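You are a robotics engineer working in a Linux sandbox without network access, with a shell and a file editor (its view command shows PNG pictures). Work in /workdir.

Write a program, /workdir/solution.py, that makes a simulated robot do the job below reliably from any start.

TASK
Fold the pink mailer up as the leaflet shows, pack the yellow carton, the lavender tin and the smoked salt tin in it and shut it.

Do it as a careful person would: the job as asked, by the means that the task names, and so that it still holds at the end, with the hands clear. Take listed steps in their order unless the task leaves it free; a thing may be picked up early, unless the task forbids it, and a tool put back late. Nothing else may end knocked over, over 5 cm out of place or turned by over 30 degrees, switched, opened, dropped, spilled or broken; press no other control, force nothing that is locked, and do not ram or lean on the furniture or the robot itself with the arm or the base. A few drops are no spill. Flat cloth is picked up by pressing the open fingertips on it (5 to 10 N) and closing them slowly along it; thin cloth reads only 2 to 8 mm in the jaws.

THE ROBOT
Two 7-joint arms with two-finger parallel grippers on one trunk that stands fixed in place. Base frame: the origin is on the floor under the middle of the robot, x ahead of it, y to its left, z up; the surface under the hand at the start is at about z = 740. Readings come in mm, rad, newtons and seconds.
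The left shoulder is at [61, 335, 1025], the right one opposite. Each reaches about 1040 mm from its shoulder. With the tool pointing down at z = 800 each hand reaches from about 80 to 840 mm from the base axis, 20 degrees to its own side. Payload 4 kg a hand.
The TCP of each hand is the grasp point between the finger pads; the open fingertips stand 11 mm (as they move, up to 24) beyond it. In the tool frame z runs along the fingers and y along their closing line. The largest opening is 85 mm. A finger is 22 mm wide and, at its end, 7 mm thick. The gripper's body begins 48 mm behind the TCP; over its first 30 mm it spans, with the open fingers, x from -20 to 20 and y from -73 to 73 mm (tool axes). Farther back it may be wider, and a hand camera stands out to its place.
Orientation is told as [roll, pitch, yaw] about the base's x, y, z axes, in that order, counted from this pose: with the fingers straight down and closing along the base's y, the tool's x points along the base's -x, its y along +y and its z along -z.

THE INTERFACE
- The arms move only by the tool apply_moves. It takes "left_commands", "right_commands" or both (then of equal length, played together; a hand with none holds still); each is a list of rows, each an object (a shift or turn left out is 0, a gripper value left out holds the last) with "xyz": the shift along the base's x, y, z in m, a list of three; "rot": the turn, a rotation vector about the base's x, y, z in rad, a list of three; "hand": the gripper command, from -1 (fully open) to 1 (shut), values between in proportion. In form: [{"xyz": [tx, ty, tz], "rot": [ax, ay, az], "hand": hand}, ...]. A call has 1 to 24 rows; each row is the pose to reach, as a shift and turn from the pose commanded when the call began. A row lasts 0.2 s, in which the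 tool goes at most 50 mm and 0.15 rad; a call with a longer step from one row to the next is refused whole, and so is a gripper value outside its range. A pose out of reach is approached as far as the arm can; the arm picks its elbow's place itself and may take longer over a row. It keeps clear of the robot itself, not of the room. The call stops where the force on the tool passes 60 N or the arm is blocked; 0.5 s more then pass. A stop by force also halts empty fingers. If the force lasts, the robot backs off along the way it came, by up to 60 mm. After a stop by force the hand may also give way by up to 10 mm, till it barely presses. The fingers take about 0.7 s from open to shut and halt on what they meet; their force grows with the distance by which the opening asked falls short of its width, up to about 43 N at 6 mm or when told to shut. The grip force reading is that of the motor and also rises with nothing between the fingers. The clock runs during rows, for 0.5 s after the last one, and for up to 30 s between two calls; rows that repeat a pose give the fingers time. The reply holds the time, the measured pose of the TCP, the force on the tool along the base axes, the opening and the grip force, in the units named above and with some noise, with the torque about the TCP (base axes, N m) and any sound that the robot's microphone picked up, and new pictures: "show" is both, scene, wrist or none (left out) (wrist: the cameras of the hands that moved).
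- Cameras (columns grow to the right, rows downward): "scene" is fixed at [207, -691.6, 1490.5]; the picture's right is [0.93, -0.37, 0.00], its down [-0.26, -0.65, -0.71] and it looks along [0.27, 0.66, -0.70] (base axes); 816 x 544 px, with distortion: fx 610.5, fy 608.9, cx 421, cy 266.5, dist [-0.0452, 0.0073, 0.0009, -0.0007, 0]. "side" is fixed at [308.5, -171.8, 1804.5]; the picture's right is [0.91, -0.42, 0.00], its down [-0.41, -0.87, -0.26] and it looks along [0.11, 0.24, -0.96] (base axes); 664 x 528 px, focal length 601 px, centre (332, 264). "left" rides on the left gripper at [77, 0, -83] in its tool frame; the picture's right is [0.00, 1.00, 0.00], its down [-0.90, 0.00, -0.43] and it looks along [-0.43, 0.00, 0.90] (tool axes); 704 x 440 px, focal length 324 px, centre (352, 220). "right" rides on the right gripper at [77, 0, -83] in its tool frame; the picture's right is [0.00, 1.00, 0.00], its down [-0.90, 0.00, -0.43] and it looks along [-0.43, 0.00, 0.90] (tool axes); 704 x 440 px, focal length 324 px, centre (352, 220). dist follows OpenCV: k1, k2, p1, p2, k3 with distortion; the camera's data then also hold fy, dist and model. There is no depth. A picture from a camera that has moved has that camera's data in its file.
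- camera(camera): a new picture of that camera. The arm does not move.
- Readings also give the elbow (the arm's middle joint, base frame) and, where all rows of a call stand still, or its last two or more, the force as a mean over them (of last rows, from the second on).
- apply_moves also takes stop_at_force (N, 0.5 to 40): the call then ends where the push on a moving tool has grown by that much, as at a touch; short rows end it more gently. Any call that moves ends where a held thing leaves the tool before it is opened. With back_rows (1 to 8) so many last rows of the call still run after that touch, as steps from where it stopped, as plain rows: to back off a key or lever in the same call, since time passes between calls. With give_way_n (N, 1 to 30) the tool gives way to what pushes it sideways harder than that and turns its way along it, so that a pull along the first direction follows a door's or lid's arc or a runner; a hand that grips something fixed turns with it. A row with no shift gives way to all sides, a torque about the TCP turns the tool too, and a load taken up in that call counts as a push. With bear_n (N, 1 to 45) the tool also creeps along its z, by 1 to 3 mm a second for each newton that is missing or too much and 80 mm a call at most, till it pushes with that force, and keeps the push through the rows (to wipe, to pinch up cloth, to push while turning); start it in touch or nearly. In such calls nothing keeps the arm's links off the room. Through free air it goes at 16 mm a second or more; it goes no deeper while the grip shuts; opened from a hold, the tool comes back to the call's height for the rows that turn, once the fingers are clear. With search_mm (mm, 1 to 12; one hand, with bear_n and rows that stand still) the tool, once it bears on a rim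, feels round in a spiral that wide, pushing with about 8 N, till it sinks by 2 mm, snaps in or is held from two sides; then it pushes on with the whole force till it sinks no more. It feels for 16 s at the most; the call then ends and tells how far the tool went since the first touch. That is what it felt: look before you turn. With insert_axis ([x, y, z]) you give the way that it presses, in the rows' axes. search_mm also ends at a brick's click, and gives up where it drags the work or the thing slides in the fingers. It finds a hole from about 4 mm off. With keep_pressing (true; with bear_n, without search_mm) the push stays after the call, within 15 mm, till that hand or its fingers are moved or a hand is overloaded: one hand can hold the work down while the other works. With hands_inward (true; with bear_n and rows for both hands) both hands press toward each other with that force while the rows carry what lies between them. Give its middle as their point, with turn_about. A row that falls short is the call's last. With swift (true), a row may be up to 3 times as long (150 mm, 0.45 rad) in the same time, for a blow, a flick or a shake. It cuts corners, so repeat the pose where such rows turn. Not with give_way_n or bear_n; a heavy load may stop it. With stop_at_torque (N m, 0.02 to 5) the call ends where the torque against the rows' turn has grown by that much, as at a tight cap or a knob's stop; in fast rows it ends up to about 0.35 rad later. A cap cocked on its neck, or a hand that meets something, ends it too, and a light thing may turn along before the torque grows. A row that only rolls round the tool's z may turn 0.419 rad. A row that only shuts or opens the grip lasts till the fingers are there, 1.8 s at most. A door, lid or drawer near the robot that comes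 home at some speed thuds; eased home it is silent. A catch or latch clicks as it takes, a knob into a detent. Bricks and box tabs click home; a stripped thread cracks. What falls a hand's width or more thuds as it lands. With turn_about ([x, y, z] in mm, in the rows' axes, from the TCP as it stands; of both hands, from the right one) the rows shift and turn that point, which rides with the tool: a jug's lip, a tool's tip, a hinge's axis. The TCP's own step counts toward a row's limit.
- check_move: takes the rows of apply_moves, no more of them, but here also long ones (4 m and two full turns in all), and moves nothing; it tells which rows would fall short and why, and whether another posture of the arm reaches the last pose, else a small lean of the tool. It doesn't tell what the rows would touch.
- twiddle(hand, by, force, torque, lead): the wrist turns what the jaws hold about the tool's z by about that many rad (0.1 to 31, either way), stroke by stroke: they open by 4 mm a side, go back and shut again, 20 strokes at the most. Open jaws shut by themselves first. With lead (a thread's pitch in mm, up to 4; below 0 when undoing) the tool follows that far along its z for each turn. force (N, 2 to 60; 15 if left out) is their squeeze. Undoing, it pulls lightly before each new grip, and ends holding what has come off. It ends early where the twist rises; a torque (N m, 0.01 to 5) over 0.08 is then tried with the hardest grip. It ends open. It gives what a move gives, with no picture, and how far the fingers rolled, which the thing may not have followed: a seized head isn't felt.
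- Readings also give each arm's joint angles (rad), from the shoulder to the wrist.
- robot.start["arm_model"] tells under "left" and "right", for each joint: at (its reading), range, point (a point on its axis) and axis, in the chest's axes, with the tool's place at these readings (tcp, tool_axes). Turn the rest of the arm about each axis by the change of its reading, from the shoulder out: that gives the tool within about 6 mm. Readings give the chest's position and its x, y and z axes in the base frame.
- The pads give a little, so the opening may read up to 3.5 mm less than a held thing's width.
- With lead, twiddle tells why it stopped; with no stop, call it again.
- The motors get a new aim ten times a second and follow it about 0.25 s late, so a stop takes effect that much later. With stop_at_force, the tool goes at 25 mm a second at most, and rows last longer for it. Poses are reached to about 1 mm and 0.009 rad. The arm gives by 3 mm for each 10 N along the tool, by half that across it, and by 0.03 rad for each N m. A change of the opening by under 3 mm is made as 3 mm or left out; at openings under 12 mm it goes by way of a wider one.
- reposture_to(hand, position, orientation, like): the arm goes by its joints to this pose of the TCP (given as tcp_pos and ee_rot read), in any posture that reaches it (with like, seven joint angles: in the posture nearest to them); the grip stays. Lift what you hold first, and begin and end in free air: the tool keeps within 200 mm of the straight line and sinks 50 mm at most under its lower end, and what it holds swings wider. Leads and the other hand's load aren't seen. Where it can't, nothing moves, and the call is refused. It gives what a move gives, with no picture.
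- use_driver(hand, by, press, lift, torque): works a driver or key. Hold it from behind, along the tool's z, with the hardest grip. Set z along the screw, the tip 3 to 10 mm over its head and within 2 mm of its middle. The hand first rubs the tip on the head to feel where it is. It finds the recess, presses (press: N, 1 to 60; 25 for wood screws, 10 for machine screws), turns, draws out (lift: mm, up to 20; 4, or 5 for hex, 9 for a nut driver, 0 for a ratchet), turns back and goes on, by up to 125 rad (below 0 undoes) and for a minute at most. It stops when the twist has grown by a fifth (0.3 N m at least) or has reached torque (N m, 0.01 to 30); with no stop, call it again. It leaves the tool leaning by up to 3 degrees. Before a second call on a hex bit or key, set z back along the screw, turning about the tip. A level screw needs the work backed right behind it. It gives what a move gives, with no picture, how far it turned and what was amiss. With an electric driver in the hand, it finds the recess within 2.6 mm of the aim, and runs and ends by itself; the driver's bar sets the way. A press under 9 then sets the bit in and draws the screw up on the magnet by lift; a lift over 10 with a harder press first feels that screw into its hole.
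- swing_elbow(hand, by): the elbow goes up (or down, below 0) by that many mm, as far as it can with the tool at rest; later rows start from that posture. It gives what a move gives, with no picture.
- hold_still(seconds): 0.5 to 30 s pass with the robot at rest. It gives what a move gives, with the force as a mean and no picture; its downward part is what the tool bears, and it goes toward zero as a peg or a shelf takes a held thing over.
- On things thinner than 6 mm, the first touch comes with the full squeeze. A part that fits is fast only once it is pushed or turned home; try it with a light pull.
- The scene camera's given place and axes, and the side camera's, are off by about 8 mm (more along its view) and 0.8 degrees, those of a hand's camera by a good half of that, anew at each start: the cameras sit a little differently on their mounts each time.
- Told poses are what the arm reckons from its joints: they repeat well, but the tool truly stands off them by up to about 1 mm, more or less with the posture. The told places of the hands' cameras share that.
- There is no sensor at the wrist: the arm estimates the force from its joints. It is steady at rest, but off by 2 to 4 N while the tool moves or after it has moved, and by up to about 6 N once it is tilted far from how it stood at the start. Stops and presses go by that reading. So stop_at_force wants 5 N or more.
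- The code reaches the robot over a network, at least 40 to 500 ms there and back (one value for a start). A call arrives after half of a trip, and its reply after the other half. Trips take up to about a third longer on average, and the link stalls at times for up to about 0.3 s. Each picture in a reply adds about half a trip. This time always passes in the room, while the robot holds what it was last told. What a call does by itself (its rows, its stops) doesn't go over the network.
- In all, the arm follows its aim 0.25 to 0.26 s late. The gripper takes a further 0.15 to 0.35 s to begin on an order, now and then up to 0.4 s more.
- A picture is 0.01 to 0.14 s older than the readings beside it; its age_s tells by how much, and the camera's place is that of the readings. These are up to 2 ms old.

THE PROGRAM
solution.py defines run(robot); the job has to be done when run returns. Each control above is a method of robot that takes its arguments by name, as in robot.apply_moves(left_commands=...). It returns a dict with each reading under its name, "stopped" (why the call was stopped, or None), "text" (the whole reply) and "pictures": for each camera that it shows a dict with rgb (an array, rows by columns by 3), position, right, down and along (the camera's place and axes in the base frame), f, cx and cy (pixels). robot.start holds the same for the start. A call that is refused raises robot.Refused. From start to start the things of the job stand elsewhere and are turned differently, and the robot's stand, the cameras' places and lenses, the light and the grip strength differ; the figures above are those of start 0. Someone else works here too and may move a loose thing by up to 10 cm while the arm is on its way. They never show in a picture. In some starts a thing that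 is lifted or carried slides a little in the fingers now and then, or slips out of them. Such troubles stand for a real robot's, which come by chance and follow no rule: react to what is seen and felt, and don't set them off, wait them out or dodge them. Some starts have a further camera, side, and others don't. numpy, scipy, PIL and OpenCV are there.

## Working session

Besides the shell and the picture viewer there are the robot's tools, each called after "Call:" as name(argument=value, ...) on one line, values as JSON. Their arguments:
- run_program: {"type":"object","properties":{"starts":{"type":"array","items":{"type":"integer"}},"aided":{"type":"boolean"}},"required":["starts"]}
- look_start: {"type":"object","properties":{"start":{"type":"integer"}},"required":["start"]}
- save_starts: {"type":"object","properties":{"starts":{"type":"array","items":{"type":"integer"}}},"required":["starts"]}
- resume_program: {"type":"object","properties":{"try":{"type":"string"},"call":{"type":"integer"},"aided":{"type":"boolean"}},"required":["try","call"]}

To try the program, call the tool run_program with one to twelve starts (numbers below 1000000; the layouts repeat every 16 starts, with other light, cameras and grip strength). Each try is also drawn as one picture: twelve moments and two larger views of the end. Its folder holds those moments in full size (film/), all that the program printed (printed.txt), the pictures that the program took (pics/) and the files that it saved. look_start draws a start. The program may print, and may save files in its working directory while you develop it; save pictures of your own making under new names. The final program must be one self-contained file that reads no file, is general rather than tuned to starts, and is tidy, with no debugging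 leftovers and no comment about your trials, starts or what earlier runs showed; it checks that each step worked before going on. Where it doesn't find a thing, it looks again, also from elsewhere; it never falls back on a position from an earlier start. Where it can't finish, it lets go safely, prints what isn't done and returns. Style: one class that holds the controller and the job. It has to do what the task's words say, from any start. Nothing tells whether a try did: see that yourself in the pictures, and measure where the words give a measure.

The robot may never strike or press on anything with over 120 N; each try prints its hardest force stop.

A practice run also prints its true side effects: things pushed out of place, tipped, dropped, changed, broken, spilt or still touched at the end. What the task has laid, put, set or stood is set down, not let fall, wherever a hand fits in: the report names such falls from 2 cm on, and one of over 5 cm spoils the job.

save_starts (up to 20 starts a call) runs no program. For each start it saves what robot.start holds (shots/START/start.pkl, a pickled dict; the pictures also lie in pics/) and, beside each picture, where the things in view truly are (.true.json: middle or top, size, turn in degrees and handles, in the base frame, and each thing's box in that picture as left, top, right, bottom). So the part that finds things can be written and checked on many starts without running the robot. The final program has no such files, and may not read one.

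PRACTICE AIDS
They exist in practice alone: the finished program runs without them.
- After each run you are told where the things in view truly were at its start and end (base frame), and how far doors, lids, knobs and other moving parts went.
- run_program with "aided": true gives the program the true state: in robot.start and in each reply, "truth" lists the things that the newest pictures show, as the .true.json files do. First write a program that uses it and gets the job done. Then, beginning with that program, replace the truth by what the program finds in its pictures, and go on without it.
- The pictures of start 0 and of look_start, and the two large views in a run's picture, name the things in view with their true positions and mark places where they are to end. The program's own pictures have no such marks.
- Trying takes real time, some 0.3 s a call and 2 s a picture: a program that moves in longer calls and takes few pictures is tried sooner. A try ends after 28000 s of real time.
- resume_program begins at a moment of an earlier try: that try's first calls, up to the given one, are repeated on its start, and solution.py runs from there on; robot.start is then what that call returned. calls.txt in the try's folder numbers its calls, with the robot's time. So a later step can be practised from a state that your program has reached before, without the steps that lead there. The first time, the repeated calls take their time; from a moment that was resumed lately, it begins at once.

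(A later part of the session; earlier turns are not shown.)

```bash
cd /workdir && cat p3.py
```

```text
    # ---------------------------------------------------------------- finding the things and room to work

    def find_blank(self, views):
        for _ in range(2):
            place = self.rough_place(views, 'blank')
            if place is not None:
                self.model.update(zip(POSE, place))
                self.model['yaw'] = wrap(self.model['yaw'] + 90) - 90
                return True
            views = [self.picture(hand) for hand in SIDES] + self.room_pictures()
        return False

    def take_posture(self, waypoints):
        """Brings both arms to their waypoints with the elbows outward, nearer to the shoulder if need be."""
        waiting = dict(waypoints)
        for nearer in (0.0, 0.0, 0.12, 0.25):
            for hand, (tcp, axes, opening) in list(waiting.items()):
                position = tcp + nearer * (np.array([250, -330 * SIDES[hand], tcp[2]]) - tcp)
                try:
                    self.take(self.robot.reposture_to(
                        hand=hand, position=position.tolist(), like=[-0.4, 0.5, -1.0, 1.45, 0.45, 1.4, 2.5],
                        orientation=Rotation.from_matrix(axes @ TOOL_DOWN).as_euler('xyz').tolist()))
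                except self.robot.Refused:
                    continue
                self.resync()
                del waiting[hand]
        if waiting:
            raise RuntimeError('an arm cannot take its working posture')

    def keep_posture(self):
        """Sets an arm right, high over the table, whose wrist has flipped or whose elbow has swung inward."""
        for hand, s in SIDES.items():
            angles = self.reply[hand + '_joint angles']
            if angles[2] > 0.2 or angles[5] < 0:
                high = self.in_base((400, self.model['y'] - 280 * s, 330), TOOL_DOWN, 30)
                self.go(**{hand: [self.lookout(hand, 250), high]})
                self.take_posture({hand: high})
                self.go(hold=1, **{hand: [self.lookout(hand, 250), self.lookout(hand)]})

    def survey(self):
        """Finds the blank, the tray and the items, and measures how the hand cameras sit on their mounts."""
        room = [self.make_view(name, picture) for name, picture in self.reply.get('pictures', {}).items()]
        seen = self.find_blank(room)
        for x, y in ((450, 200), (450, -100), (550, 50)):
            if seen:
                x, y = (self.model['x'], self.model['y']) + 78 * polar(self.model['yaw'] + 90)
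            over = {hand: self.in_base((x - 40, y - 150 * s, 225), TOOL_DOWN, 30) for hand, s in SIDES.items()}
            self.take_posture(over)
            views = []
            for ways in (over,
                         {hand: self.in_base((x + 20, y - 130 * s, 170), lean((1, 0), 0, (1, 0)), 30)
                          for hand, s in SIDES.items()},
                         {hand: self.in_base((x - 40, y - 170 * s, 130), lean((0, -s), 25, (0, s)), 30)
                          for hand, s in SIDES.items()}):
                self.go(hold=1, **ways)
                views += [self.picture(hand) for hand in SIDES]
            seen = self.find_blank(views)
            if not seen:
                continue
            model = self.match_silhouette(views, self.model, dict(x=6, y=6, yaw=2))[0]
            model = self.match_edges(views, model, {'x': 30, 'y': 30, 'yaw': 10, **MOUNT}, (20, 16, 12, 9, 6, 4, 3, 3))
            if min(self.edge_support([view], model)[1].mean() for view in views) < 0.55:
                continue
            self.model = model
            self.resync()
            self.span = panel_corners(model)[..., 0].min(), panel_corners(model)[..., 0].max()
            self.find_tray(room + views)
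            return
        raise RuntimeError('the flat mailer was not found')

    def find_tray(self, views):
        for y in (None, -150, -350):
            if y:
                self.go(right=self.in_base((480, y, 260), TOOL_DOWN, 30), hold=1)
                views = [self.picture('right')] + self.room_pictures()
            self.tray = self.rough_place(views, 'tray')
            if self.tray is not None:
                for name in ITEMS:
                    place = self.rough_place(views, name, self.tray)
                    self.items[name] = self.tray if place is None else place
                return
        raise RuntimeError('the tray was not found')

    def work_place(self, before, behind, beside):
        """A pose for the mailer, square to the robot, with this much free table before and behind the middle
        of its floor and beside it toward the tray."""
        x = min(max(425, self.span[0] + before), self.span[1] - behind)
        y = 230
        flap = np.array([(u, -v) for u in (-60, 0, 60) for v in np.linspace(0, beside - 15, 12)])
        walls = np.array([(u, -140) for u in range(-120, 230, 20)])
        while self.tray_gap(np.vstack([flap, walls]) + (x, y)) < 15:
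            y += 3
        return dict(x=x, y=y, yaw=-90.0)

    def slide_to(self, goal, grip, **other):
        """Slides the mailer to a pose, round the tray; grip names the hand and gives its waypoint."""
        start, way = self.model, []
        for part in np.linspace(0, 1, 7)[1:]:
            self.model = {**start, **{key: start[key] + part * (goal[key] - start[key]) for key in POSE}}
            if part < 1:
                self.model['x'] -= max(panel_corners(self.model)[..., 0].max() - self.span[1], 0)
                while self.tray_gap(panel_corners(self.model)[..., :2].reshape(-1, 2)) < 25:
                    self.model['y'] += 5
            way.append(grip[1]())
        self.go(step=30, hold=1, **{grip[0]: way}, **{hand: [make()] for hand, make in other.items()})

    # ---------------------------------------------------------------- ways of holding the mailer

    def pinch(self, hand, opening=0.0, y=-54.0, z=27.0):
        """The waypoint with the fingers on both faces of the front wall."""
        s = SIDES[hand]
        return self.at((s * (32 + (z - 27) * 0.4), y, z), lean((s, 0), 22, (-s, 0)), opening)

    def pinch_front(self, hand):
        y = -54 - 33 * polar(self.model['front'])[0]
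        self.go(**{hand: [self.pinch(hand, 50, y - 4, 125), self.pinch(hand, 50, y, 80)]})
        self.go(step=30, hold=3, **{hand: [self.pinch(hand, 50, y), self.pinch(hand)]})
        if not 1 < self.gap(hand) < 6:
            raise RuntimeError('the front wall is not in the fingers')
        self.model['front'] = 90.0

    def free_front(self, hand, rest):
        """Opens the pinch, following the front wall as it springs back to about its rest angle."""
        y = -54 - 27 * polar(rest)[0]
        self.go(step=6, **{hand: [self.pinch(hand, 30, (y - 54) / 2)] + [self.pinch(hand, 50, y)] * 2})
        self.go(**{hand: self.pinch(hand, 50, y, 110)})
        self.model['front'] = rest

    def side_grip(self, hand, opening=0.0, z=25.0, y=-13.0, x=84.5):
        """The waypoint with the fingers astride a double side wall."""
        return self.at((SIDES[hand] * x, y, z), lean((0, -1), 6, (0, -1)), opening)

    def grip_side(self, hand, y=-13.0):
        self.go(**{hand: [self.side_grip(hand, 30, 105, y - 12), self.side_grip(hand, 30, 26, y)]})
        self.go(hold=3, **{hand: self.side_grip(hand, 0, 26, y)})
        if not 6 < self.gap(hand) < 13:
            raise RuntimeError('the %s wall is not in the fingers' % hand)

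    def free_side(self, hand, y=-13.0):
        self.go(**{hand: [self.side_grip(hand, 30, 26, y)] * 3 + [self.side_grip(hand, 30, 105, y - 12)]})

    def slide_back(self):
        """Brings the folded mailer, while its lid stands open, back to its work place if it has been shifted."""
        goal = self.work_place(75, 150, 150)
        astray = max(abs(self.model[key] - goal[key]) / limit for key, limit in zip(POSE, (30, 30, 10)))
        if astray > 1 and len(self.locked) == 2 and self.lid_angle() < 20:
            self.grip_side('left', -25)
            self.slide_to(goal, ('left', lambda: self.side_grip('left', 0, 26, -25)), right=lambda: self.lookout('right', 250))
            self.free_side('left', -25)
            self.inspect()

    def on_flap(self, hand, z):
        """The waypoint with the open fingertips over the flat side flap."""
        s = SIDES[hand]
        return self.touch((s * (190 + max(z, 0) / 12), 0, z), -EZ, lean((s, 0), 30, (-s, 0)), 66)

    def hold_flap(self, hand):
        self.go(**{hand: self.on_flap(hand, 25)})
        self.press(hand, self.on_flap(hand, -13))

    def on_floor(self, hand, z):
        """The waypoint with the open fingertips over the mailer's floor, in front of the standing lid."""
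        y = np.interp(z, (25, 70, 110), (-10, -30, -50))
        return self.touch((17 * SIDES[hand], y, z), -EZ, lean((0, -1), 16, (0, -1)), 56)

    def on_rim(self, z):
        """The waypoint with the left hand's open fingertips over the top of the left wall."""
        return self.at((np.interp(z, (70, 100, 205), (-93, -105, -135)), 0, z), lean((-1, 0), 22, (-1, 0)), 56)

    def hold_rim(self):
        self.go(left=[self.at((-200, -25, 150), lean((-1, 0), 22, (0, 1)), 56),
                      self.at((-190, 0, 130), lean((-1, 0), 22, (-1, 0)), 56), self.on_rim(100), self.on_rim(70)])
        self.press('left', self.on_rim(53))

    def free_rim(self):
        self.go(left=[self.on_rim(70), self.on_rim(100), self.at((-190, 0, 130), lean((-1, 0), 22, (-1, 0)), 30),
                      self.at((-200, -25, 150), lean((-1, 0), 22, (0, 1)), 30)])

    # ---------------------------------------------------------------- front and back wall

    def raise_front(self):
        """One hand holds the floor down; a finger of the other lifts the front wall by its edge, gets
        under it and pushes it over."""
        pusher = 'right' if self.model['yaw'] > -115 else 'left'
        holder, s = OTHER[pusher], SIDES[pusher]
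        holding = turn(EZ, -self.model['yaw']) @ lean((0, s), 30, (-1, 0))

        def hold(y, z):
            return self.touch((-20 * s, y, z), -EZ, holding)

        def finger(out, z):
            return self.at((45 * s, -65 - out, z), lean((1, 0), 0, (0, 1)))

        self.go(**{holder: [self.aim[holder], hold(33, 40)], pusher: [finger(70, 130), finger(70, 110)]})
        self.press(holder, hold(33, BOARD - 12))
        low = BOARD - 12 * np.clip(36 / self.push(holder), 1, 1.7)
        self.confirm(pusher)
        self.go(step=30, **{holder: hold(33, low), pusher: [finger(70, 20), finger(70, -1)]})
        self.go(step=6, hold=1, **{holder: hold(28, low), pusher: finger(47, -1)})
        lift = [47 * polar(a) for a in range(5, 46, 5)] + [75 * polar(45), (70, 1), (58, 1)]
        self.go(step=15, **{pusher: [finger(*p) for p in lift]})
        over = (49, 1), (44, 10), (39, 20), (32, 28), (20, 34), (0, 36), (-20, 36), (-30, 34)
        self.go(step=10, hold=1, **{pusher: [finger(*p) for p in over]})
        self.go(step=14, **{pusher: [finger(*p) for p in ((-20, 40), (0, 45), (22, 48))]})
        self.go(**{pusher: finger(40, 130), holder: [hold(33, 30), hold(33, 110)]})
        self.model['front'] = 75.0

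    def lid_edge(self, back):
        """The waypoint with the left finger behind the far edge of the lid, at this angle of the back wall."""
        y, z = 218 * polar(back)
        return self.at((-20, y + 68, z - 23.5), lean((1, 0), 0, (1, 0)))

    def raise_back(self):
        """The right hand takes the front wall, slides the blank to a free place and tips the floor up against
        the back wall, which the left holds down.  The left then gets under the lid and lifts it."""
        self.pinch_front('right')
        self.slide_to(self.work_place(60, 302, 230), ('right', lambda: self.pinch('right')),
                      left=lambda: self.lookout('left'))
        self.confirm('left')

        def hold(z):
            return self.touch((-45, 95, z), -EZ, lean((-1, 0.35), 31, (0, 1)))

        def tipped(angle):
            y, z = 108 * polar(angle)
            return self.at((32, 54 - y, z + 27), lean((1, 0), 22, (-1, 0)))

        behind = self.at((-20, 290, 150), lean((1, 0), 0, (1, 0)))
        if self.model['back'] < 12:
            self.go(left=[self.at((-110, 95, 110), lean((-1, 0.35), 31, (0, 1))), hold(40)])
            self.press('left', hold(-14))
            self.go(right=[tipped(a) for a in range(7, 78, 7)], hold=2)
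            self.go(right=[tipped(a) for a in (70, 60, 50, 42)])
            aside = self.at((-200, 130, 145), lean((-1, 0.35), 31, (0, 1)))
            self.go(left=[self.at((-60, 100, 45), lean((-1, 0.35), 31, (0, 1))), aside], step=40)
            self.go(right=[tipped(a) for a in (35, 25, 15, 8, 3, 0)],
                    left=[aside, aside, self.at((-120, 230, 190), lean((-1, 0), 10, (1, 1))), behind])
        else:
            self.go(left=[self.at((-120, 230, 190), lean((-1, 0), 10, (1, 0))), behind])
        self.go(left=[self.lid_edge(a) for a in (min(max(self.model['back'], 28) - 6, 22), *range(29, 100, 7), 104)], hold=3)
        self.go(left=[self.lid_edge(a) for a in (95, 85, 75, 65, 55)] + [self.at((-20, 210, 230), lean((1, 0), 0, (1, 0)))])
        self.model['back'] = 38.0
        self.slide_to(self.work_place(75, 190, 268), ('right', lambda: self.pinch('right')),
                      left=lambda: self.lookout('left', 200))
        self.free_front('right', 52.0)

    def on_wall(self, end, x, angle, radius, axes):
        """The waypoint with a fingertip on the outside of the back (end 1) or front (end -1) wall."""
        along, inward = polar(angle) * (end, 1), polar(angle + 90) * (end, 1)
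        return self.touch((x, *((54 * end, 1.5) + radius * along - 1.5 * inward)), (0, *inward), axes)

    def set_back(self):
        """Folds the back wall right over and holds it there, so that it springs back to upright."""
        axes = lean((0, 1), 8, (1, 0))
        rest = self.model['back']
        self.hold_flap('right')
        self.confirm('left')
        y, z = 220 * polar(rest - 4)
        start = [self.at((-190, 70 + y / 2, 200), lean((-1, 0), 10, (1, 0))),
                 self.at((-20, y + 72, max(z + 60, 190)), lean((1, 0), 0, (1, 0)))]
        face = (108, 195), (116, 195), (124, 195), (130, 195), (133, 150), (135, 100), (137, 56)
        self.go(left=start + [self.lid_edge(a) for a in np.linspace(min(rest - 4, 90), 98, 9)]
                + [self.on_wall(1, -10, *f, axes) for f in face])
        self.go(left=self.at((-10, 8, 30), axes))
        self.bear_down('left', [self.at((-10, y, z), axes) for y, z in ((3, 19), (2, 14), (1, 9.5), (2, 5), (4, 1))])
        self.wait(10)
        face = (160, 47), (150, 50), (137, 54), (135, 100), (133, 150), (130, 195), (122, 195), (114, 195), (106, 195)
        self.go(left=[self.on_wall(1, -10, *f, axes) for f in face] + [self.lid_edge(a) for a in range(100, 74, -5)]
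                + [self.at((-200, 135, 180), lean((-1, 0), 20, (1, 0)))])
        self.go(right=self.on_flap('right', 60))
        self.model['back'] = 95.0

    def set_front(self):
        """Folds the front wall right over and holds it there, so that it springs back to upright."""
        axes = lean((0, -1), 8, (-1, 0))
        self.hold_flap('left')
        self.confirm('right')
        way = [self.at(p, axes) for p in ((150, -125, 110), (25, -125, 90), (25, -122, 28), (25, -90, 34))]
        self.go(right=way + [self.on_wall(-1, 25, *f, axes) for f in ((100, 48), (120, 52), (135, 52))], step=30)
        self.go(right=[self.on_wall(-1, 25, *f, axes) for f in ((148, 51), (160, 47), (172, 46))], hold=1)
        self.wait(10)
        face = (160, 47), (150, 50), (135, 52), (120, 52), (100, 50), (90, 48), (80, 48), (70, 48)
        self.go(right=[self.on_wall(-1, 25, *f, axes) for f in face], step=10)
        self.go(right=self.at((40, -95, 110), axes), left=self.on_flap('left', 60))
        self.model['front'] = 92.0

    # ---------------------------------------------------------------- ears and side walls

    def fold_ears(self, hand):
        """The other hand holds the floor; a finger swings each ear of this side well past square."""
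        s, holder = SIDES[hand], OTHER[hand]
        self.go(**{holder: [self.on_floor(holder, z) for z in (110, 70, 25)]})
        self.press(holder, self.on_floor(holder, -9))
        self.confirm(hand)
        square = lean((s, 0), 50, (0, -1))
        self.go(**{hand: self.at((s * 175, -60, 100), square)})
        for end, name in ((-1, hand + ' front ear'), (1, hand + ' back ear')):
            def finger(angle, radius=33.0, z=13.0):
                x, y = radius * polar(angle)
                axes = lean((s, end * np.interp(angle, (-30, 60), (0, -0.25))), 50, (0, -1))
                return self.at((s * (84.5 + x), end * (56 - y), z), axes)

            if self.model[name] >= EAR_FOLDED:
                continue
            way = [self.at((s * 170, -120, 60), square)] if end < 0 else [self.at((s * 165, 0, 25), square)]
            way += [self.at((s * 160, end * 118, 16), square), finger(-76, 60)]
            self.go(hold=5, **{hand: way + [finger(a, np.interp(a, (-60, -15), (44, 33))) for a in range(-60, 136, 15)]})
            self.go(**{hand: [finger(a) for a in (115, 95, 75, 55)] + [finger(45, 55, 20), self.at((s * 160, 0, 25), square)]})
            self.model[name] = 86.0
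        self.go(**{hand: self.at((s * 185, -15, 100), lean((s, 0), 40, (0, -1))),
                   holder: [self.on_floor(holder, z) for z in (25, 70, 110)]})

    def lift_flap(self, hand, pivot, tilt):
        """The holding hand tilts the mailer about a line pivot mm to its side, a finger gets under the raised
        side flap and creases it by standing it up once."""
        s, holder = SIDES[hand], OTHER[hand]
        axes = lean((s, 0), 55, (-s, 0))
        level = self.aim[holder]
        yaw = turn(EZ, self.model['yaw'])
        line, roll = yaw @ (-s * pivot, 0, 0) + (self.model['x'], self.model['y'], TABLE), turn(yaw @ EY, -s * tilt)
        tilted = line + roll @ (level[0] - line), roll @ level[1], 0.0
        self.go(hold=1, **{hand: [self.at((s * 245, -10, 70), axes), self.at((s * 240, -10, 14), axes)],
                           holder: [level, tilted]})
        self.go(**{hand: self.at((s * 192, -10, 13), axes)})
        self.go(step=12, **{holder: level})

        def finger(angle, push):
            return self.at(side_point(s, angle, 7, 6, 34) + (-s * push, -12, 0) - 11 * axes[:, 0], axes)

        way = [finger(a, a / 30) for a in (*range(14, 92, 11), 91, 91)] + [finger(a, -2) for a in (78, 64, 50, 36, 24)]
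        self.go(hold=1, **{hand: way + [self.at((s * 235, -12, 50), axes), self.at((s * 215, -12, 120), lean((s, 0), 35, (-s, 0)), 30)]})

    def roll_flap(self, hand):
        """Stands the outer wall up with one open finger and rolls the inner wall over the ears, till the
        fingers squeeze the two walls together."""
        s = SIDES[hand]

        def finger(point, tilt, opening=55.0, offset=6.0):
            axes = turn(EX, 6) @ lean((s, 0), tilt, (0, -1))
            inward = axes[:, 1] * -np.sign(axes[0, 1]) * s
            return self.at(point - inward * (opening / 2 + offset) + (0, -13, 0), axes, opening)

        def squeeze(kink, along, tilt):
            top = min(0.72 * kink, 92)
            point = side_point(s, 90, top, kink - top, along)
            return finger(point, tilt, (91 - s * point[0]) / polar(tilt)[0], 0)

        kink = np.clip(self.model[hand + ' top'] + self.model[hand + ' inner'], 20, 80)
        start = side_point(s, 24, kink / 2, kink / 2, 44)
        self.go(**{hand: [finger(start + (s * 50, 0, 35), 30), finger(start + (s * 30, 0, -12), 30)]})
        self.go(**{hand: [finger(side_point(s, a, kink / 2, kink / 2, 44), 35) for a in range(24, 91, 6)]})
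        self.go(**{hand: [finger(side_point(s, 90, k / 2, k / 2, 44), 39.4 - k / 5) for k in range(30, 91, 10) if k > kink]})
        self.go(hold=1, **{hand: [squeeze(100, 42, 17), squeeze(110, 42, 13), squeeze(120, 42, 9)] + [
            squeeze(k, 24 + k * 0.15, max(0, 56 - k * 0.4)) for k in range(126, 157, 6)]})
        self.go(hold=4, **{hand: [self.side_grip(hand, opening, z, x=min(85, 90.5 - opening / 2))
                                  for opening, z in ((26, 20), (22, 21), (18, 23), (14, 25), (0, 26))]})

    def lock_side(self, hand):
        """The inner finger holds the tabs over their slots and strokes them in; then the shut fingers press
        on the top of the double wall."""
        self.go(hold=3, **{hand: [self.side_grip(hand, 0, 24, x=90)] * 2 + [self.side_grip(hand, 13, 22, x=90)]})
        self.go(step=2, hold=1, **{hand: self.side_grip(hand, 13, 13, x=90)})
        self.go(**{hand: [self.side_grip(hand, opening, z, x=85) for opening, z in ((13, 13), (24, 13), (24, 15), (24, 74))]})
        self.go(hold=3, **{hand: self.side_grip(hand, 0, 74, x=83)})
        for z in (57, 53, 49, 45):
            self.go(step=8, hold=2, **{hand: self.side_grip(hand, 0, z, x=82.5)})
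            if self.push(hand) > 30:
                break
        self.go(**{hand: [self.side_grip(hand, 0, 74, x=83), self.side_grip(hand, 30, 105, -25, 100)]})

    def fold_side(self, hand):
        """Raises an outer side wall and rolls its inner wall in.  The other hand holds the front wall or,
        once that is done, its own side wall."""
        holder, names = OTHER[hand], [hand + part for part in (' outer', ' top', ' inner')]
        if holder in self.locked:
            self.grip_side(holder)
        else:
            self.pinch_front(holder)
            self.slide_to(self.work_place(75, 150, 268), (holder, lambda: self.pinch(holder)),
                          **{hand: lambda: self.lookout(hand)})
        self.confirm(hand)
        for _ in range(3):
            if self.model[names[0]] > 25:
                break
            self.lift_flap(hand, *((89.5, 7) if holder in self.locked else (213, 8)))
            self.loose |= set(names)
            if not self.look(hand, folds={names[0]: (0, 63)}):
                raise RuntimeError('the mailer is not where it was')
        else:
            raise RuntimeError('the %s flap does not come up' % hand)
        self.roll_flap(hand)
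        self.model.update(dict.fromkeys(names, 54.0))
        self.lock_side(hand)
        if self.clicks:
            self.locked.add(hand)
            self.model.update(dict.fromkeys(names + [hand + ' front ear', hand + ' back ear'], 90.0))
        if holder not in self.locked:
            return self.free_front(holder, 90.0)
        if hand in self.locked:
            self.slide_to(self.work_place(75, 150, 150), (holder, lambda: self.side_grip(holder, 0, 26)),
                          **{hand: lambda: self.lookout(hand)})
        self.free_side(holder)
```

```bash
cd /workdir && cat p4.py; cat dev.py; cat drop.py
```

```text
    # ---------------------------------------------------------------- packing

    def grasp_axes(self, name):
        """Tool axes for an item: upright across the carton's ends, or leaning so that a tin can go in by the lid."""
        place = self.items[name]
        if 'carton' in name:
            too_far = self.stretch('right', self.in_base((*place[:2], 110), TOOL_DOWN)) - 715
            return lean((60, -330) - place[:2], np.clip(too_far / 5.4, 0, 9), polar(wrap(place[2] - 15, 180) + 105))

        def cost(heading):
            axes = lean(polar(heading), 21, polar(heading))
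            reach = self.stretch('right', self.in_base((*place[:2], 16), axes, 62))
            fingers = place[:2] + np.outer((-38, 38), axes[:2, 1])
            room = min(np.linalg.norm(fingers - self.items[other][:2], axis=1).min() for other in ITEMS if other != name)
            return abs(heading - 180) / 10 + max(280 - reach, reach - 705, 0) + 3 * max(42 - room, 0)

        heading = self.model['yaw'] - 90 if self.in_mailer(place) else min(range(20, 211, 10), key=cost)
        return lean(polar(heading), 21, polar(heading))

    def within_grasp(self, name):
        """Whether the open fingers fit round an item where it lies in the mailer."""
        x, y = self.to_mailer(self.items[name])
        if 'carton' in name:
            return abs(x) < 14 and y < -10 and abs(wrap(self.items[name][2] - self.model['yaw'], 180)) < 20
        return abs(x) < 25

    def spot_item(self, name, hand='right'):
        """Measures an item in a new picture of a hand's camera; False if it doesn't show clearly."""
        view = self.picture(hand)
        rough = self.rough_place([view], name, self.items[name])
        if rough is None:
            return False
        place = self.trace_top(view, name, rough)
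        self.items[name] = rough if place is None else place
        return place is not None

    def search_item(self, name):
        """Looks for an item from higher up, round its last place and the tray, and with the room's cameras."""
        for x, y in (self.items[name][:2], self.tray[:2], (450, 100), (450, -300)):
            self.go(right=self.in_base((np.clip(x, 350, 600), y - 100, 250), lean((0, -1), 25, (0, 1)), 62), hold=1)
            views = [self.picture(hand) for hand in SIDES]
            for looks in (views, views[1:], self.room_pictures()):
                place = self.rough_place(looks, name, np.array([x, y]))
                if place is not None:
                    self.items[name] = place
                    return
        raise RuntimeError('the %s was not found' % name)

    def pick(self, name):
        """Comes down on an item, measuring it again at each height, and grips it.  Gives the height of the
        fingertips over the item's bottom."""
        wide, narrow, held, height = (85, 72, 76, 9) if 'carton' in name else (62, 40, 43, 12)
        z, axes, inside = 110, self.grasp_axes(name), self.in_mailer(self.items[name])
        if inside:
            wide = min(wide, narrow + 16)
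            self.go(right=self.at((130, -40, 135), lean((0, -1), 10, (0, -1)), wide))
        for _ in range(10):
            aimed = self.items[name]
            if self.in_mailer(aimed) != inside:
                raise RuntimeError('the %s is not where it was' % name)
            over = self.in_base((*aimed[:2], z), axes, wide)
            self.go(right=over if inside else self.round_lid(over), hold=1)
            seen = self.spot_item(name)
            moved = np.linalg.norm(self.items[name][:2] - aimed[:2])
            if seen and z < 50 and moved < 6 and (self.grasp_axes(name)[:, 1] @ axes[:, 1]) ** 2 > 0.97:
                break
            if not seen and moved < 6:
                self.search_item(name)
            z, axes = 42 if seen and moved < 30 else 110, self.grasp_axes(name)
        else:
            raise RuntimeError('the %s cannot be made out' % name)
        axes = self.grasp_axes(name) if 'carton' in name else axes
        (x, y, _), z = self.items[name], max(self.ground(self.items[name]) - TABLE + height, 13)
        self.go(right=self.in_base((x, y, 38), axes, wide))
        self.go(right=self.in_base((x, y, z), axes, wide), step=10, feel=12)
        self.go(right=self.in_base((x, y, z), axes, narrow), hold=3)
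        if self.gap('right') < held:
            raise RuntimeError('the %s is not in the fingers' % name)
        self.load = name, self.aim['right']
        height = z - (self.ground(self.items[name]) - TABLE)
        self.go(right=self.in_base((x, y, height + 38), axes, narrow), step=15)
        return height

    def pack(self, name):
        """Sets the carton down along the front wall, or a tin in the free room behind it."""
        height = self.pick(name)
        carton = 'carton' in name
        second = name == ITEMS[2] and self.to_mailer(self.items[ITEMS[1]])[0] < 0
        x, y, lane, free = (0, -24, -24, 85) if carton else (19 if second else -19, 23, 19, 52)
        axes, grip, gap = lean((0, -1), 0 if carton else 21, (0, -1)), self.aim['right'][2], self.gap('right')

        def spot(x, y, z, opening=grip):
            return self.at((x, y, height + z), axes, opening)

        if not self.in_mailer(self.items[name]):
            self.go(right=self.round_lid(spot(185, -24, 38)), step=35)
            self.confirm('left')
            self.go(right=[spot(135, lane, 75), spot(x, lane, 75)], step=35)
        if self.gap('right') < gap - 3:
            raise RuntimeError('the %s slipped out of the fingers' % name)
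        self.go(right=[spot(x, y - 2 + 4 * carton, 38), spot(x, y, 14)], step=20)
        self.go(right=spot(x, y, 2.5), step=6, hold=1)
        self.load, self.items[name] = None, np.array([*spot(x, y, 0)[0][:2], self.model['yaw']])
        self.set_down.add(name)
        self.go(right=[spot(x, y, 2.5, free)] * 3 + [spot(x, y, 26, free)], step=25)
        self.go(right=[spot(x, min(y, 0), 80, free), self.at((130, -40, 135), axes, 30)])

    def packed(self, name):
        """Whether an item is seen to lie in the mailer.  One that slipped into it counts only where the
        fingers cannot get round it to set it down properly."""
        if not self.spot_item(name, 'left' if self.to_mailer(self.items[name])[0] < -10 else 'right'):
            self.search_item(name)
        return self.in_mailer(self.items[name]) and (name in self.set_down or not self.within_grasp(name))

    def tin_is_aside(self):
        return self.packed(ITEMS[1]) and abs(self.to_mailer(self.items[ITEMS[1]])[0]) > 40

    def push_tin_aside(self):
        """Pushes the first tin toward the nearer side wall, to make room for the second."""
        x, y = self.to_mailer(self.items[ITEMS[1]])
        if abs(x) > 40:
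            return
        s, y, axes = np.sign(x), np.clip(y, 0, 25), lean((0, -1), 21, (0, -1))
        start, end = x - 42 * s, 11 * s
        self.go(right=[self.at(p, axes) for p in ((130, -40, 135), (start, 0, 92), (start, y, 38))])
        self.go(right=self.at((start, y, 13), axes), step=10, feel=12)
        self.go(right=self.at((end, y, 13), axes), step=12, hold=1)
        self.go(right=[self.at(p, axes) for p in ((0, y, 38), (10, 0, 92), (130, -40, 135))])

    # ---------------------------------------------------------------- wings, tuck flap and lid

    def by_lid(self, hand, x, before, along, opening):
        """The waypoint, from the side, with the front fingertip this far before the standing lid and along it."""
        s, tilt = SIDES[hand], turn(EX, self.lid_angle())
        return self.at((0, 54, 62.5) + tilt @ (s * x, opening / 2 - before, along),
                       tilt @ lean((s, 0), 70, (-s, 0)), opening)

    def lid_angle(self):
        """How far the lid leans forward from upright."""
        return self.model['back'] - 90 + self.model['lid']

    def fold_wing(self, hand):
        """Swings a wing round with one open finger and pinches it flat on the lid, so that it springs back
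        to square.  The other hand holds its own side wall."""
        def swing(angle):
            x, before = 36 * polar(angle)
            return self.by_lid(hand, 77.5 + x, before, 52, 54)

        s, name = SIDES[hand], hand + ' wing'
        if hand == 'left':
            self.grip_side('right', -25)
        else:
            self.hold_rim()
        self.confirm(hand)
        shutting = [self.by_lid(hand, x, before, 52, opening) for x, before, opening in ((50, 24, 44), (43, 12, 22))]
        self.go(**{hand: [self.by_lid(hand, 175, -27, 85, 54), self.by_lid(hand, 105, -27, 52, 54)]})
        self.go(hold=2, **{hand: [swing(a) for a in range(-30, 121, 15)] + shutting + [self.by_lid(hand, 42, 8, 52, 13)]})
        if self.model[name] > 60:
            self.wait(3)
        self.go(step=25, **{hand: shutting[::-1] + [swing(a) for a in (120, 105, 90, 75)] + [
            self.by_lid(hand, 130, 25, 65, 54), self.by_lid(hand, 175, 25, 90, 54)]})
        self.model[name] = 89.0
        if hand == 'left':
            self.free_side('right', -25)
        else:
            self.free_rim()

    def fold_tuck(self):
        """The right hand holds the lid by its flat wing; a left finger bends the tuck flap well past square."""
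        axes = lean((-1, 0), 10, (-1, 0))

        def finger(angle, radius=36.0):
            z, y = radius * polar(angle)
            return self.at((0, 54 - y, 166.5 + z), axes)

        self.go(right=[self.by_lid('right', 165, 18, 85, 36), self.by_lid('right', 64, 18, 58, 36)],
                left=[self.at((-190, 60, 240), lean((-1, 0), 20, (0.3, 1))), self.at((-150, 85, 250), axes),
                      self.at((-40, 85, 250), axes)])
        self.model['lid'] -= self.lid_angle()
        self.go(right=self.by_lid('right', 64, 0, 58, 0), hold=3)
        if not 1 < self.gap('right') < 9:
            raise RuntimeError('the lid is not in the fingers')
        self.go(left=[self.at((0, 85, 240), axes), finger(-45, 44)] + [finger(a) for a in range(-22, 119, 20)], step=25, hold=2)
        self.go(left=[finger(a) for a in (100, 80, 60, 40)] + [self.at((-20, 20, 225), axes), self.at((-170, 0, 225), axes)], step=35)
        self.model['tuck'] = 64.0
        self.go(right=[self.by_lid('right', 64, 18, 58, 36)] * 3 + [self.by_lid('right', 175, 18, 85, 54)])

    def shut_lid(self):
        """One finger leads the lid down while the other bends the tuck flap in behind the front wall."""
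        def jaws(back, front):
            y, z = front - back
            fingers = unit((0, -z, y))
            return self.at((35, *(back + front) / 2), np.column_stack([-EX, np.cross(fingers, -EX), fingers]),
                           min(np.hypot(y, z), 85))

        def behind(point, opening=85.0):
            return jaws(point, point - (opening, 0))

        self.hold_rim()
        self.confirm('right')
        rest = lid_point(self.lid_angle(), 88) + (12, 0)
        self.go(right=[self.at((150, 20, 225), lean((1, 0), 25, (-1, 0)), 85), behind(np.array([rest[0], 225]))])
        if self.lid_angle() < 66:
            # The lid goes down till the front finger can pass over the end of the tuck flap, onto its face.
            lowest = np.clip(125 - self.model['tuck'], 58, 70)
            way = [lid_point(a, 88) for a in np.linspace(self.lid_angle(), lowest, 6)]
            self.go(right=[behind(point) for point in [rest] + way], step=25, hold=1)
            self.go(right=behind(way[-1], 37), step=4, hold=2)
            way = [jaws(lid_point(a, 68), lid_point(a, 104, 114, 24)) for a in (52, 58, 64, 70, 76)]
            self.go(right=way[0], step=6, hold=1)
            if self.gap('right') > 46:
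                raise RuntimeError('the tuck flap has caught on a finger')
            self.go(right=way[1:], hold=1)
        self.go(right=behind(lid_point(80, 68), 58), hold=2)
        self.go(right=[behind(lid_point(a, 68), 58) for a in (85, 90, 94, 98)], hold=2)
        self.go(right=[behind(lid_point(90, 68) + (0, z), 58) for z in (5, 25, 90)])
        self.model.update(lid=90.0, tuck=90.0)
        self.free_rim()

    # ---------------------------------------------------------------- the job

    def attempt(self, what, action, done, folds=None):
        """Does a step and looks at the result, till done() holds; folds gives the ranges that it may change."""
        for _ in range(4):
            try:
                self.slide_back()
                action()
            except RuntimeError as error:
                print('%s: %s' % (what, error))
                self.withdraw()
            self.inspect(folds)
            if done():
                return
        raise RuntimeError(what + ' did not work')

    def fold(self, what, action, least, **others):
        """Attempts a step till the folds in least stand at these angles or more."""
        self.attempt(what, action, lambda: all(self.model[name] >= angle for name, angle in least.items()),
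                     {**{name: (0, angle + 42) for name, angle in least.items()}, **others})

    def fold_box(self):
        self.fold('raising the front wall', self.raise_front, {'front': 55})
        self.fold('raising the back wall', self.raise_back, {'back': 28}, front=(30, 100))
        self.fold('setting the back wall', self.set_back, {'back': 88}, **{side + ' back ear': (-63, 0) for side in SIDES})
        self.fold('setting the front wall', self.set_front, {'front': 82}, **{side + ' front ear': (-63, 0) for side in SIDES})
        for side in ('right', 'left'):
            self.fold('folding the %s ears' % side, lambda: self.fold_ears(side),
                      {side + ' front ear': EAR_FOLDED, side + ' back ear': EAR_FOLDED}, front=(70, 105), back=(70, 105))
        for side in ('right', 'left'):
            self.clicks = 0
            self.attempt('folding the %s wall' % side, lambda: self.fold_side(side),
                         lambda: side in self.locked and self.model[side + ' outer'] > 80, {side + ' outer': (20, 97)})
            self.loose -= {name for name in FOLDS if name.startswith(side) and 'wing' not in name}
            self.model.update({side + part: 90.0 for part in (' outer', ' top', ' inner')})
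        self.loose.clear()
        self.model.update(front=90.0, back=90.0)

    def pack_box(self):
        for name in ITEMS:
            self.attempt('packing the ' + name, lambda: self.pack(name), lambda: self.packed(name))
            if name == ITEMS[1]:
                self.attempt('making room for the second tin', self.push_tin_aside, self.tin_is_aside)

    def shut_box(self):
        self.fold('folding the left wing', lambda: self.fold_wing('left'), {'left wing': 82}, lid=(-14, 28))
        self.fold('folding the tuck flap', self.fold_tuck, {'tuck': 52}, lid=(-14, 28))
        self.fold('folding the right wing', lambda: self.fold_wing('right'), {'right wing': 82}, lid=(-14, 28))
        self.fold('shutting the lid', self.shut_lid, {'lid': 84}, tuck=(42, 98))

    def run(self):
        steps = [('finding the things', self.survey), ('folding the mailer', self.fold_box),
                 ('packing it', self.pack_box), ('shutting it', self.shut_box)]
        try:
            while steps:
                steps[0][1]()
                steps.pop(0)
            print('The mailer is folded, packed and shut.')
        except (RuntimeError, self.robot.Refused) as error:
            print('Not done: %s (%s).' % (', '.join(name for name, _ in steps), error))
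            self.withdraw()


def run(robot):
    MailerJob(robot).run()
import glob, pickle, time
np.set_printoptions(precision=1, suppress=True, linewidth=200)
NAMES = {'front': 'front wall', 'back': 'back wall', 'lid': 'lid', 'tuck': 'tuck flap', **{'%s %s' % (s, a): '%s %s' % (s, b) for s in SIDES for a, b in (('front ear', 'front ear'), ('back ear', 'back ear'), ('outer', 'outer wall'), ('top', 'wall top'), ('inner', 'inner wall'), ('wing', 'lid wing'))}}
def short(k): return k if ' ' not in k else ''.join(w[0] for w in k.split())
class Stop(Exception): pass
class Dev(MailerJob):
    def __init__(s, robot):
        s.T = {}; s.n = 0; s.skip = None; s.looks = []; s.out = open('log.txt', 'a') if not getattr(robot, 'dry', 0) is True else None
        super().__init__(robot); s.note(robot.start)
        if robot.start['clock'] > 1:
            for f in sorted(glob.glob('/workdir/runs/*/state_*.pkl'))[::-1]:
                if abs(float(f.split('_')[-1][:-4]) - robot.start['clock']) > 2.5: continue
                d = pickle.load(open(f, 'rb'))
                if all(np.linalg.norm(np.array(d['reply'][h + '_tcp_pos']) - robot.start[h + '_tcp_pos']) < 1.5 for h in SIDES):
                    d.pop('reply'); s.__dict__.update(d); s.saved = set(s.loose), dict(s.model); print('resumed', f, s.skip); break
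            else: raise Stop('no state')
    def say(s, *a):
        if s.out: print('[%d %.0fs]' % (s.n, s.reply['clock']), *a, file=s.out, flush=True)
    def note(s, r):
        tr = r.get('truth') or []
        if isinstance(tr, dict): tr = tr.get('things', tr)
        for t in tr: s.T[t['name']] = t
    def take(s, r):
        super().take(r); s.n += 1; s.note(r)
        if r.get('stopped'): s.say('STOP', r['stopped'][:110])
        for l in r['text'].splitlines():
            if l.startswith('heard') or 'out of reach' in l: s.say(l[:130])
    def tip(s, h):
        p, R = s.tool_pose(h); p = p + R[:, 2] * tip_length(min(s.gap(h), 85)); return np.array([*s.to_mailer(p), p[2] - TABLE])
    def go(s, step=45.0, hold=0, feel=None, **ways):
        try: super().go(step, hold, feel, **ways)
        finally: s.say('  go', *['%s %s F%s o%.1f' % (h[0].upper(), s.tip(h), turn(EZ, -s.model['yaw']) @ s.reply[h + '_contact_force'], s.gap(h)) for h in SIDES])
    def true(s):
        if 'pink mailer' not in s.T: return {}
        m = s.T['pink mailer']; out = dict(x=m['centre'][0], y=m['centre'][1], yaw=m['yaw'])
        out.update({k: s.T['pink mailer ' + n]['now'] for k, n in NAMES.items() if 'pink mailer ' + n in s.T}); return out
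    def state(s, m):
        t = s.true(); f = lambda k: '%s=%.0f' % (short(k), m[k]) + ('(%.0f)' % t[k] if k in t and abs(t[k] - m[k]) > (1.5 if k in POSE else 3) else '')
        return ' '.join(f(k) for k in POSE + FOLDS if k in POSE or abs(m[k]) > 0.5 or abs(t.get(k, 0)) > 3)
    def fit_mailer(s, views, model, folds):
        t0 = time.process_time(); m, sup = super().fit_mailer(views, model, folds)
        s.say('LOOK', ''.join(v['name'][0] for v in views), 'sup %.2f cpu %.1f' % (sup, time.process_time() - t0), s.state(m)); s.sup = sup
        s.looks.append(dict(n=s.n, cams=[v['name'] for v in views], model=dict(model), folds=folds, loose=set(s.loose), fit=dict(m), sup=sup, true=s.true(), reply={k: v for k, v in s.reply.items() if k not in ('pictures', 'text', 'truth')}))
        pickle.dump(s.looks, open('looks.pkl', 'wb')); return m, sup
    def spot_item(s, name, hand='right'):
        ok = super().spot_item(name, hand); t = s.T.get(name)
        s.say('SPOT', name, ok, s.items[name], t and (t['centre'], t['yaw'], t['tilt']))
        s.looks.append(dict(n=s.n, cams=[hand], model=dict(s.model), item=name, place=s.items[name], tray=s.tray, true=t, reply={k: v for k, v in s.reply.items() if k not in ('pictures', 'text', 'truth')}))
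        pickle.dump(s.looks, open('looks.pkl', 'wb')); return ok
    def survey(s):
        if s.skip: return
        super().survey(); s.say('survey', s.state(s.model), s.items, s.span)
    def attempt(s, what, action, done, folds=None):
        if s.skip and s.skip != what: return
        if s.skip: s.loose, s.model = s.saved
        s.skip = what; s.say('=====', what); n0 = s.n; count = [0]
        if s.out: pickle.dump({k: ({a: b for a, b in v.items() if a != 'pictures'} if k == 'reply' else v) for k, v in s.__dict__.items() if k not in ('robot', 'out', 'looks')}, open('state_%.1f.pkl' % s.reply['clock'], 'wb'))
        s.skip = None; before = s.model.copy()
        def counted(): count[0] += 1; action()
        try: super().attempt(what, counted, done, folds)
        finally:
            t = s.true(); keys = [k for k in FOLDS if abs(s.model[k] - before[k]) > 8 or abs(t.get(k, s.model[k]) - s.model[k]) > 8]
            line = ['%d-%d %.0fs %s x%d sup %.2f' % (n0, s.n, s.reply['clock'], what.split(' the ')[-1], count[0], getattr(s, 'sup', 0)), *['%s=%.0f' % (short(k), s.model[k]) + ('(%.0f)' % t[k] if k in t else '') for k in keys]]
            s.say('DONE', *line)
            if count[0] > 1 or getattr(s, 'sup', 0) < 0.75: print(*line)
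        if STOP_AFTER and STOP_AFTER in what: raise Stop()
def run(robot):
    try: Dev(robot).run()
    except Stop as e: print('stop', e)
import os
DROPS = {64: (1, 1.0), 65: (2, 1.0), 66: (0, 1.0), 67: (2, 0.45), 68: (0, 0.45), 69: (1, 0.4), 70: (2, 0.7), 71: (0, 0.7)}
class Drop(Dev):
    dropped = False
    def go(s, step=45.0, hold=0, feel=None, **ways):
        k, f = DROPS[int(os.getcwd().split('start')[-1])]; w = ways.get('right')
        if not s.dropped and s.load and s.load[0] == ITEMS[k] and step == 35 and len(w) == 2 and s.in_mailer(w[1][0]):
            s.dropped = True; p = w[0][0] + f * (w[1][0] - w[0][0]); a, o = w[0][1:]
            super().go(step=35, hold=1, right=[w[0], (p, a, o)]); load, s.load = s.load, None
            super().go(hold=4, right=(p, a, min(o + 20, 85))); super().go(hold=3, right=(p, a, o)); s.load = load
            s.take(s.robot.camera(camera='left')); t = s.T[ITEMS[k]]; print('dropped', ITEMS[k], s.to_mailer(t['centre']), t['centre'][2] - TABLE, t['yaw'], t['tilt'])
            raise RuntimeError('dropped')
        super().go(step, hold, feel, **ways)
def run(robot): Drop(robot).run()
```

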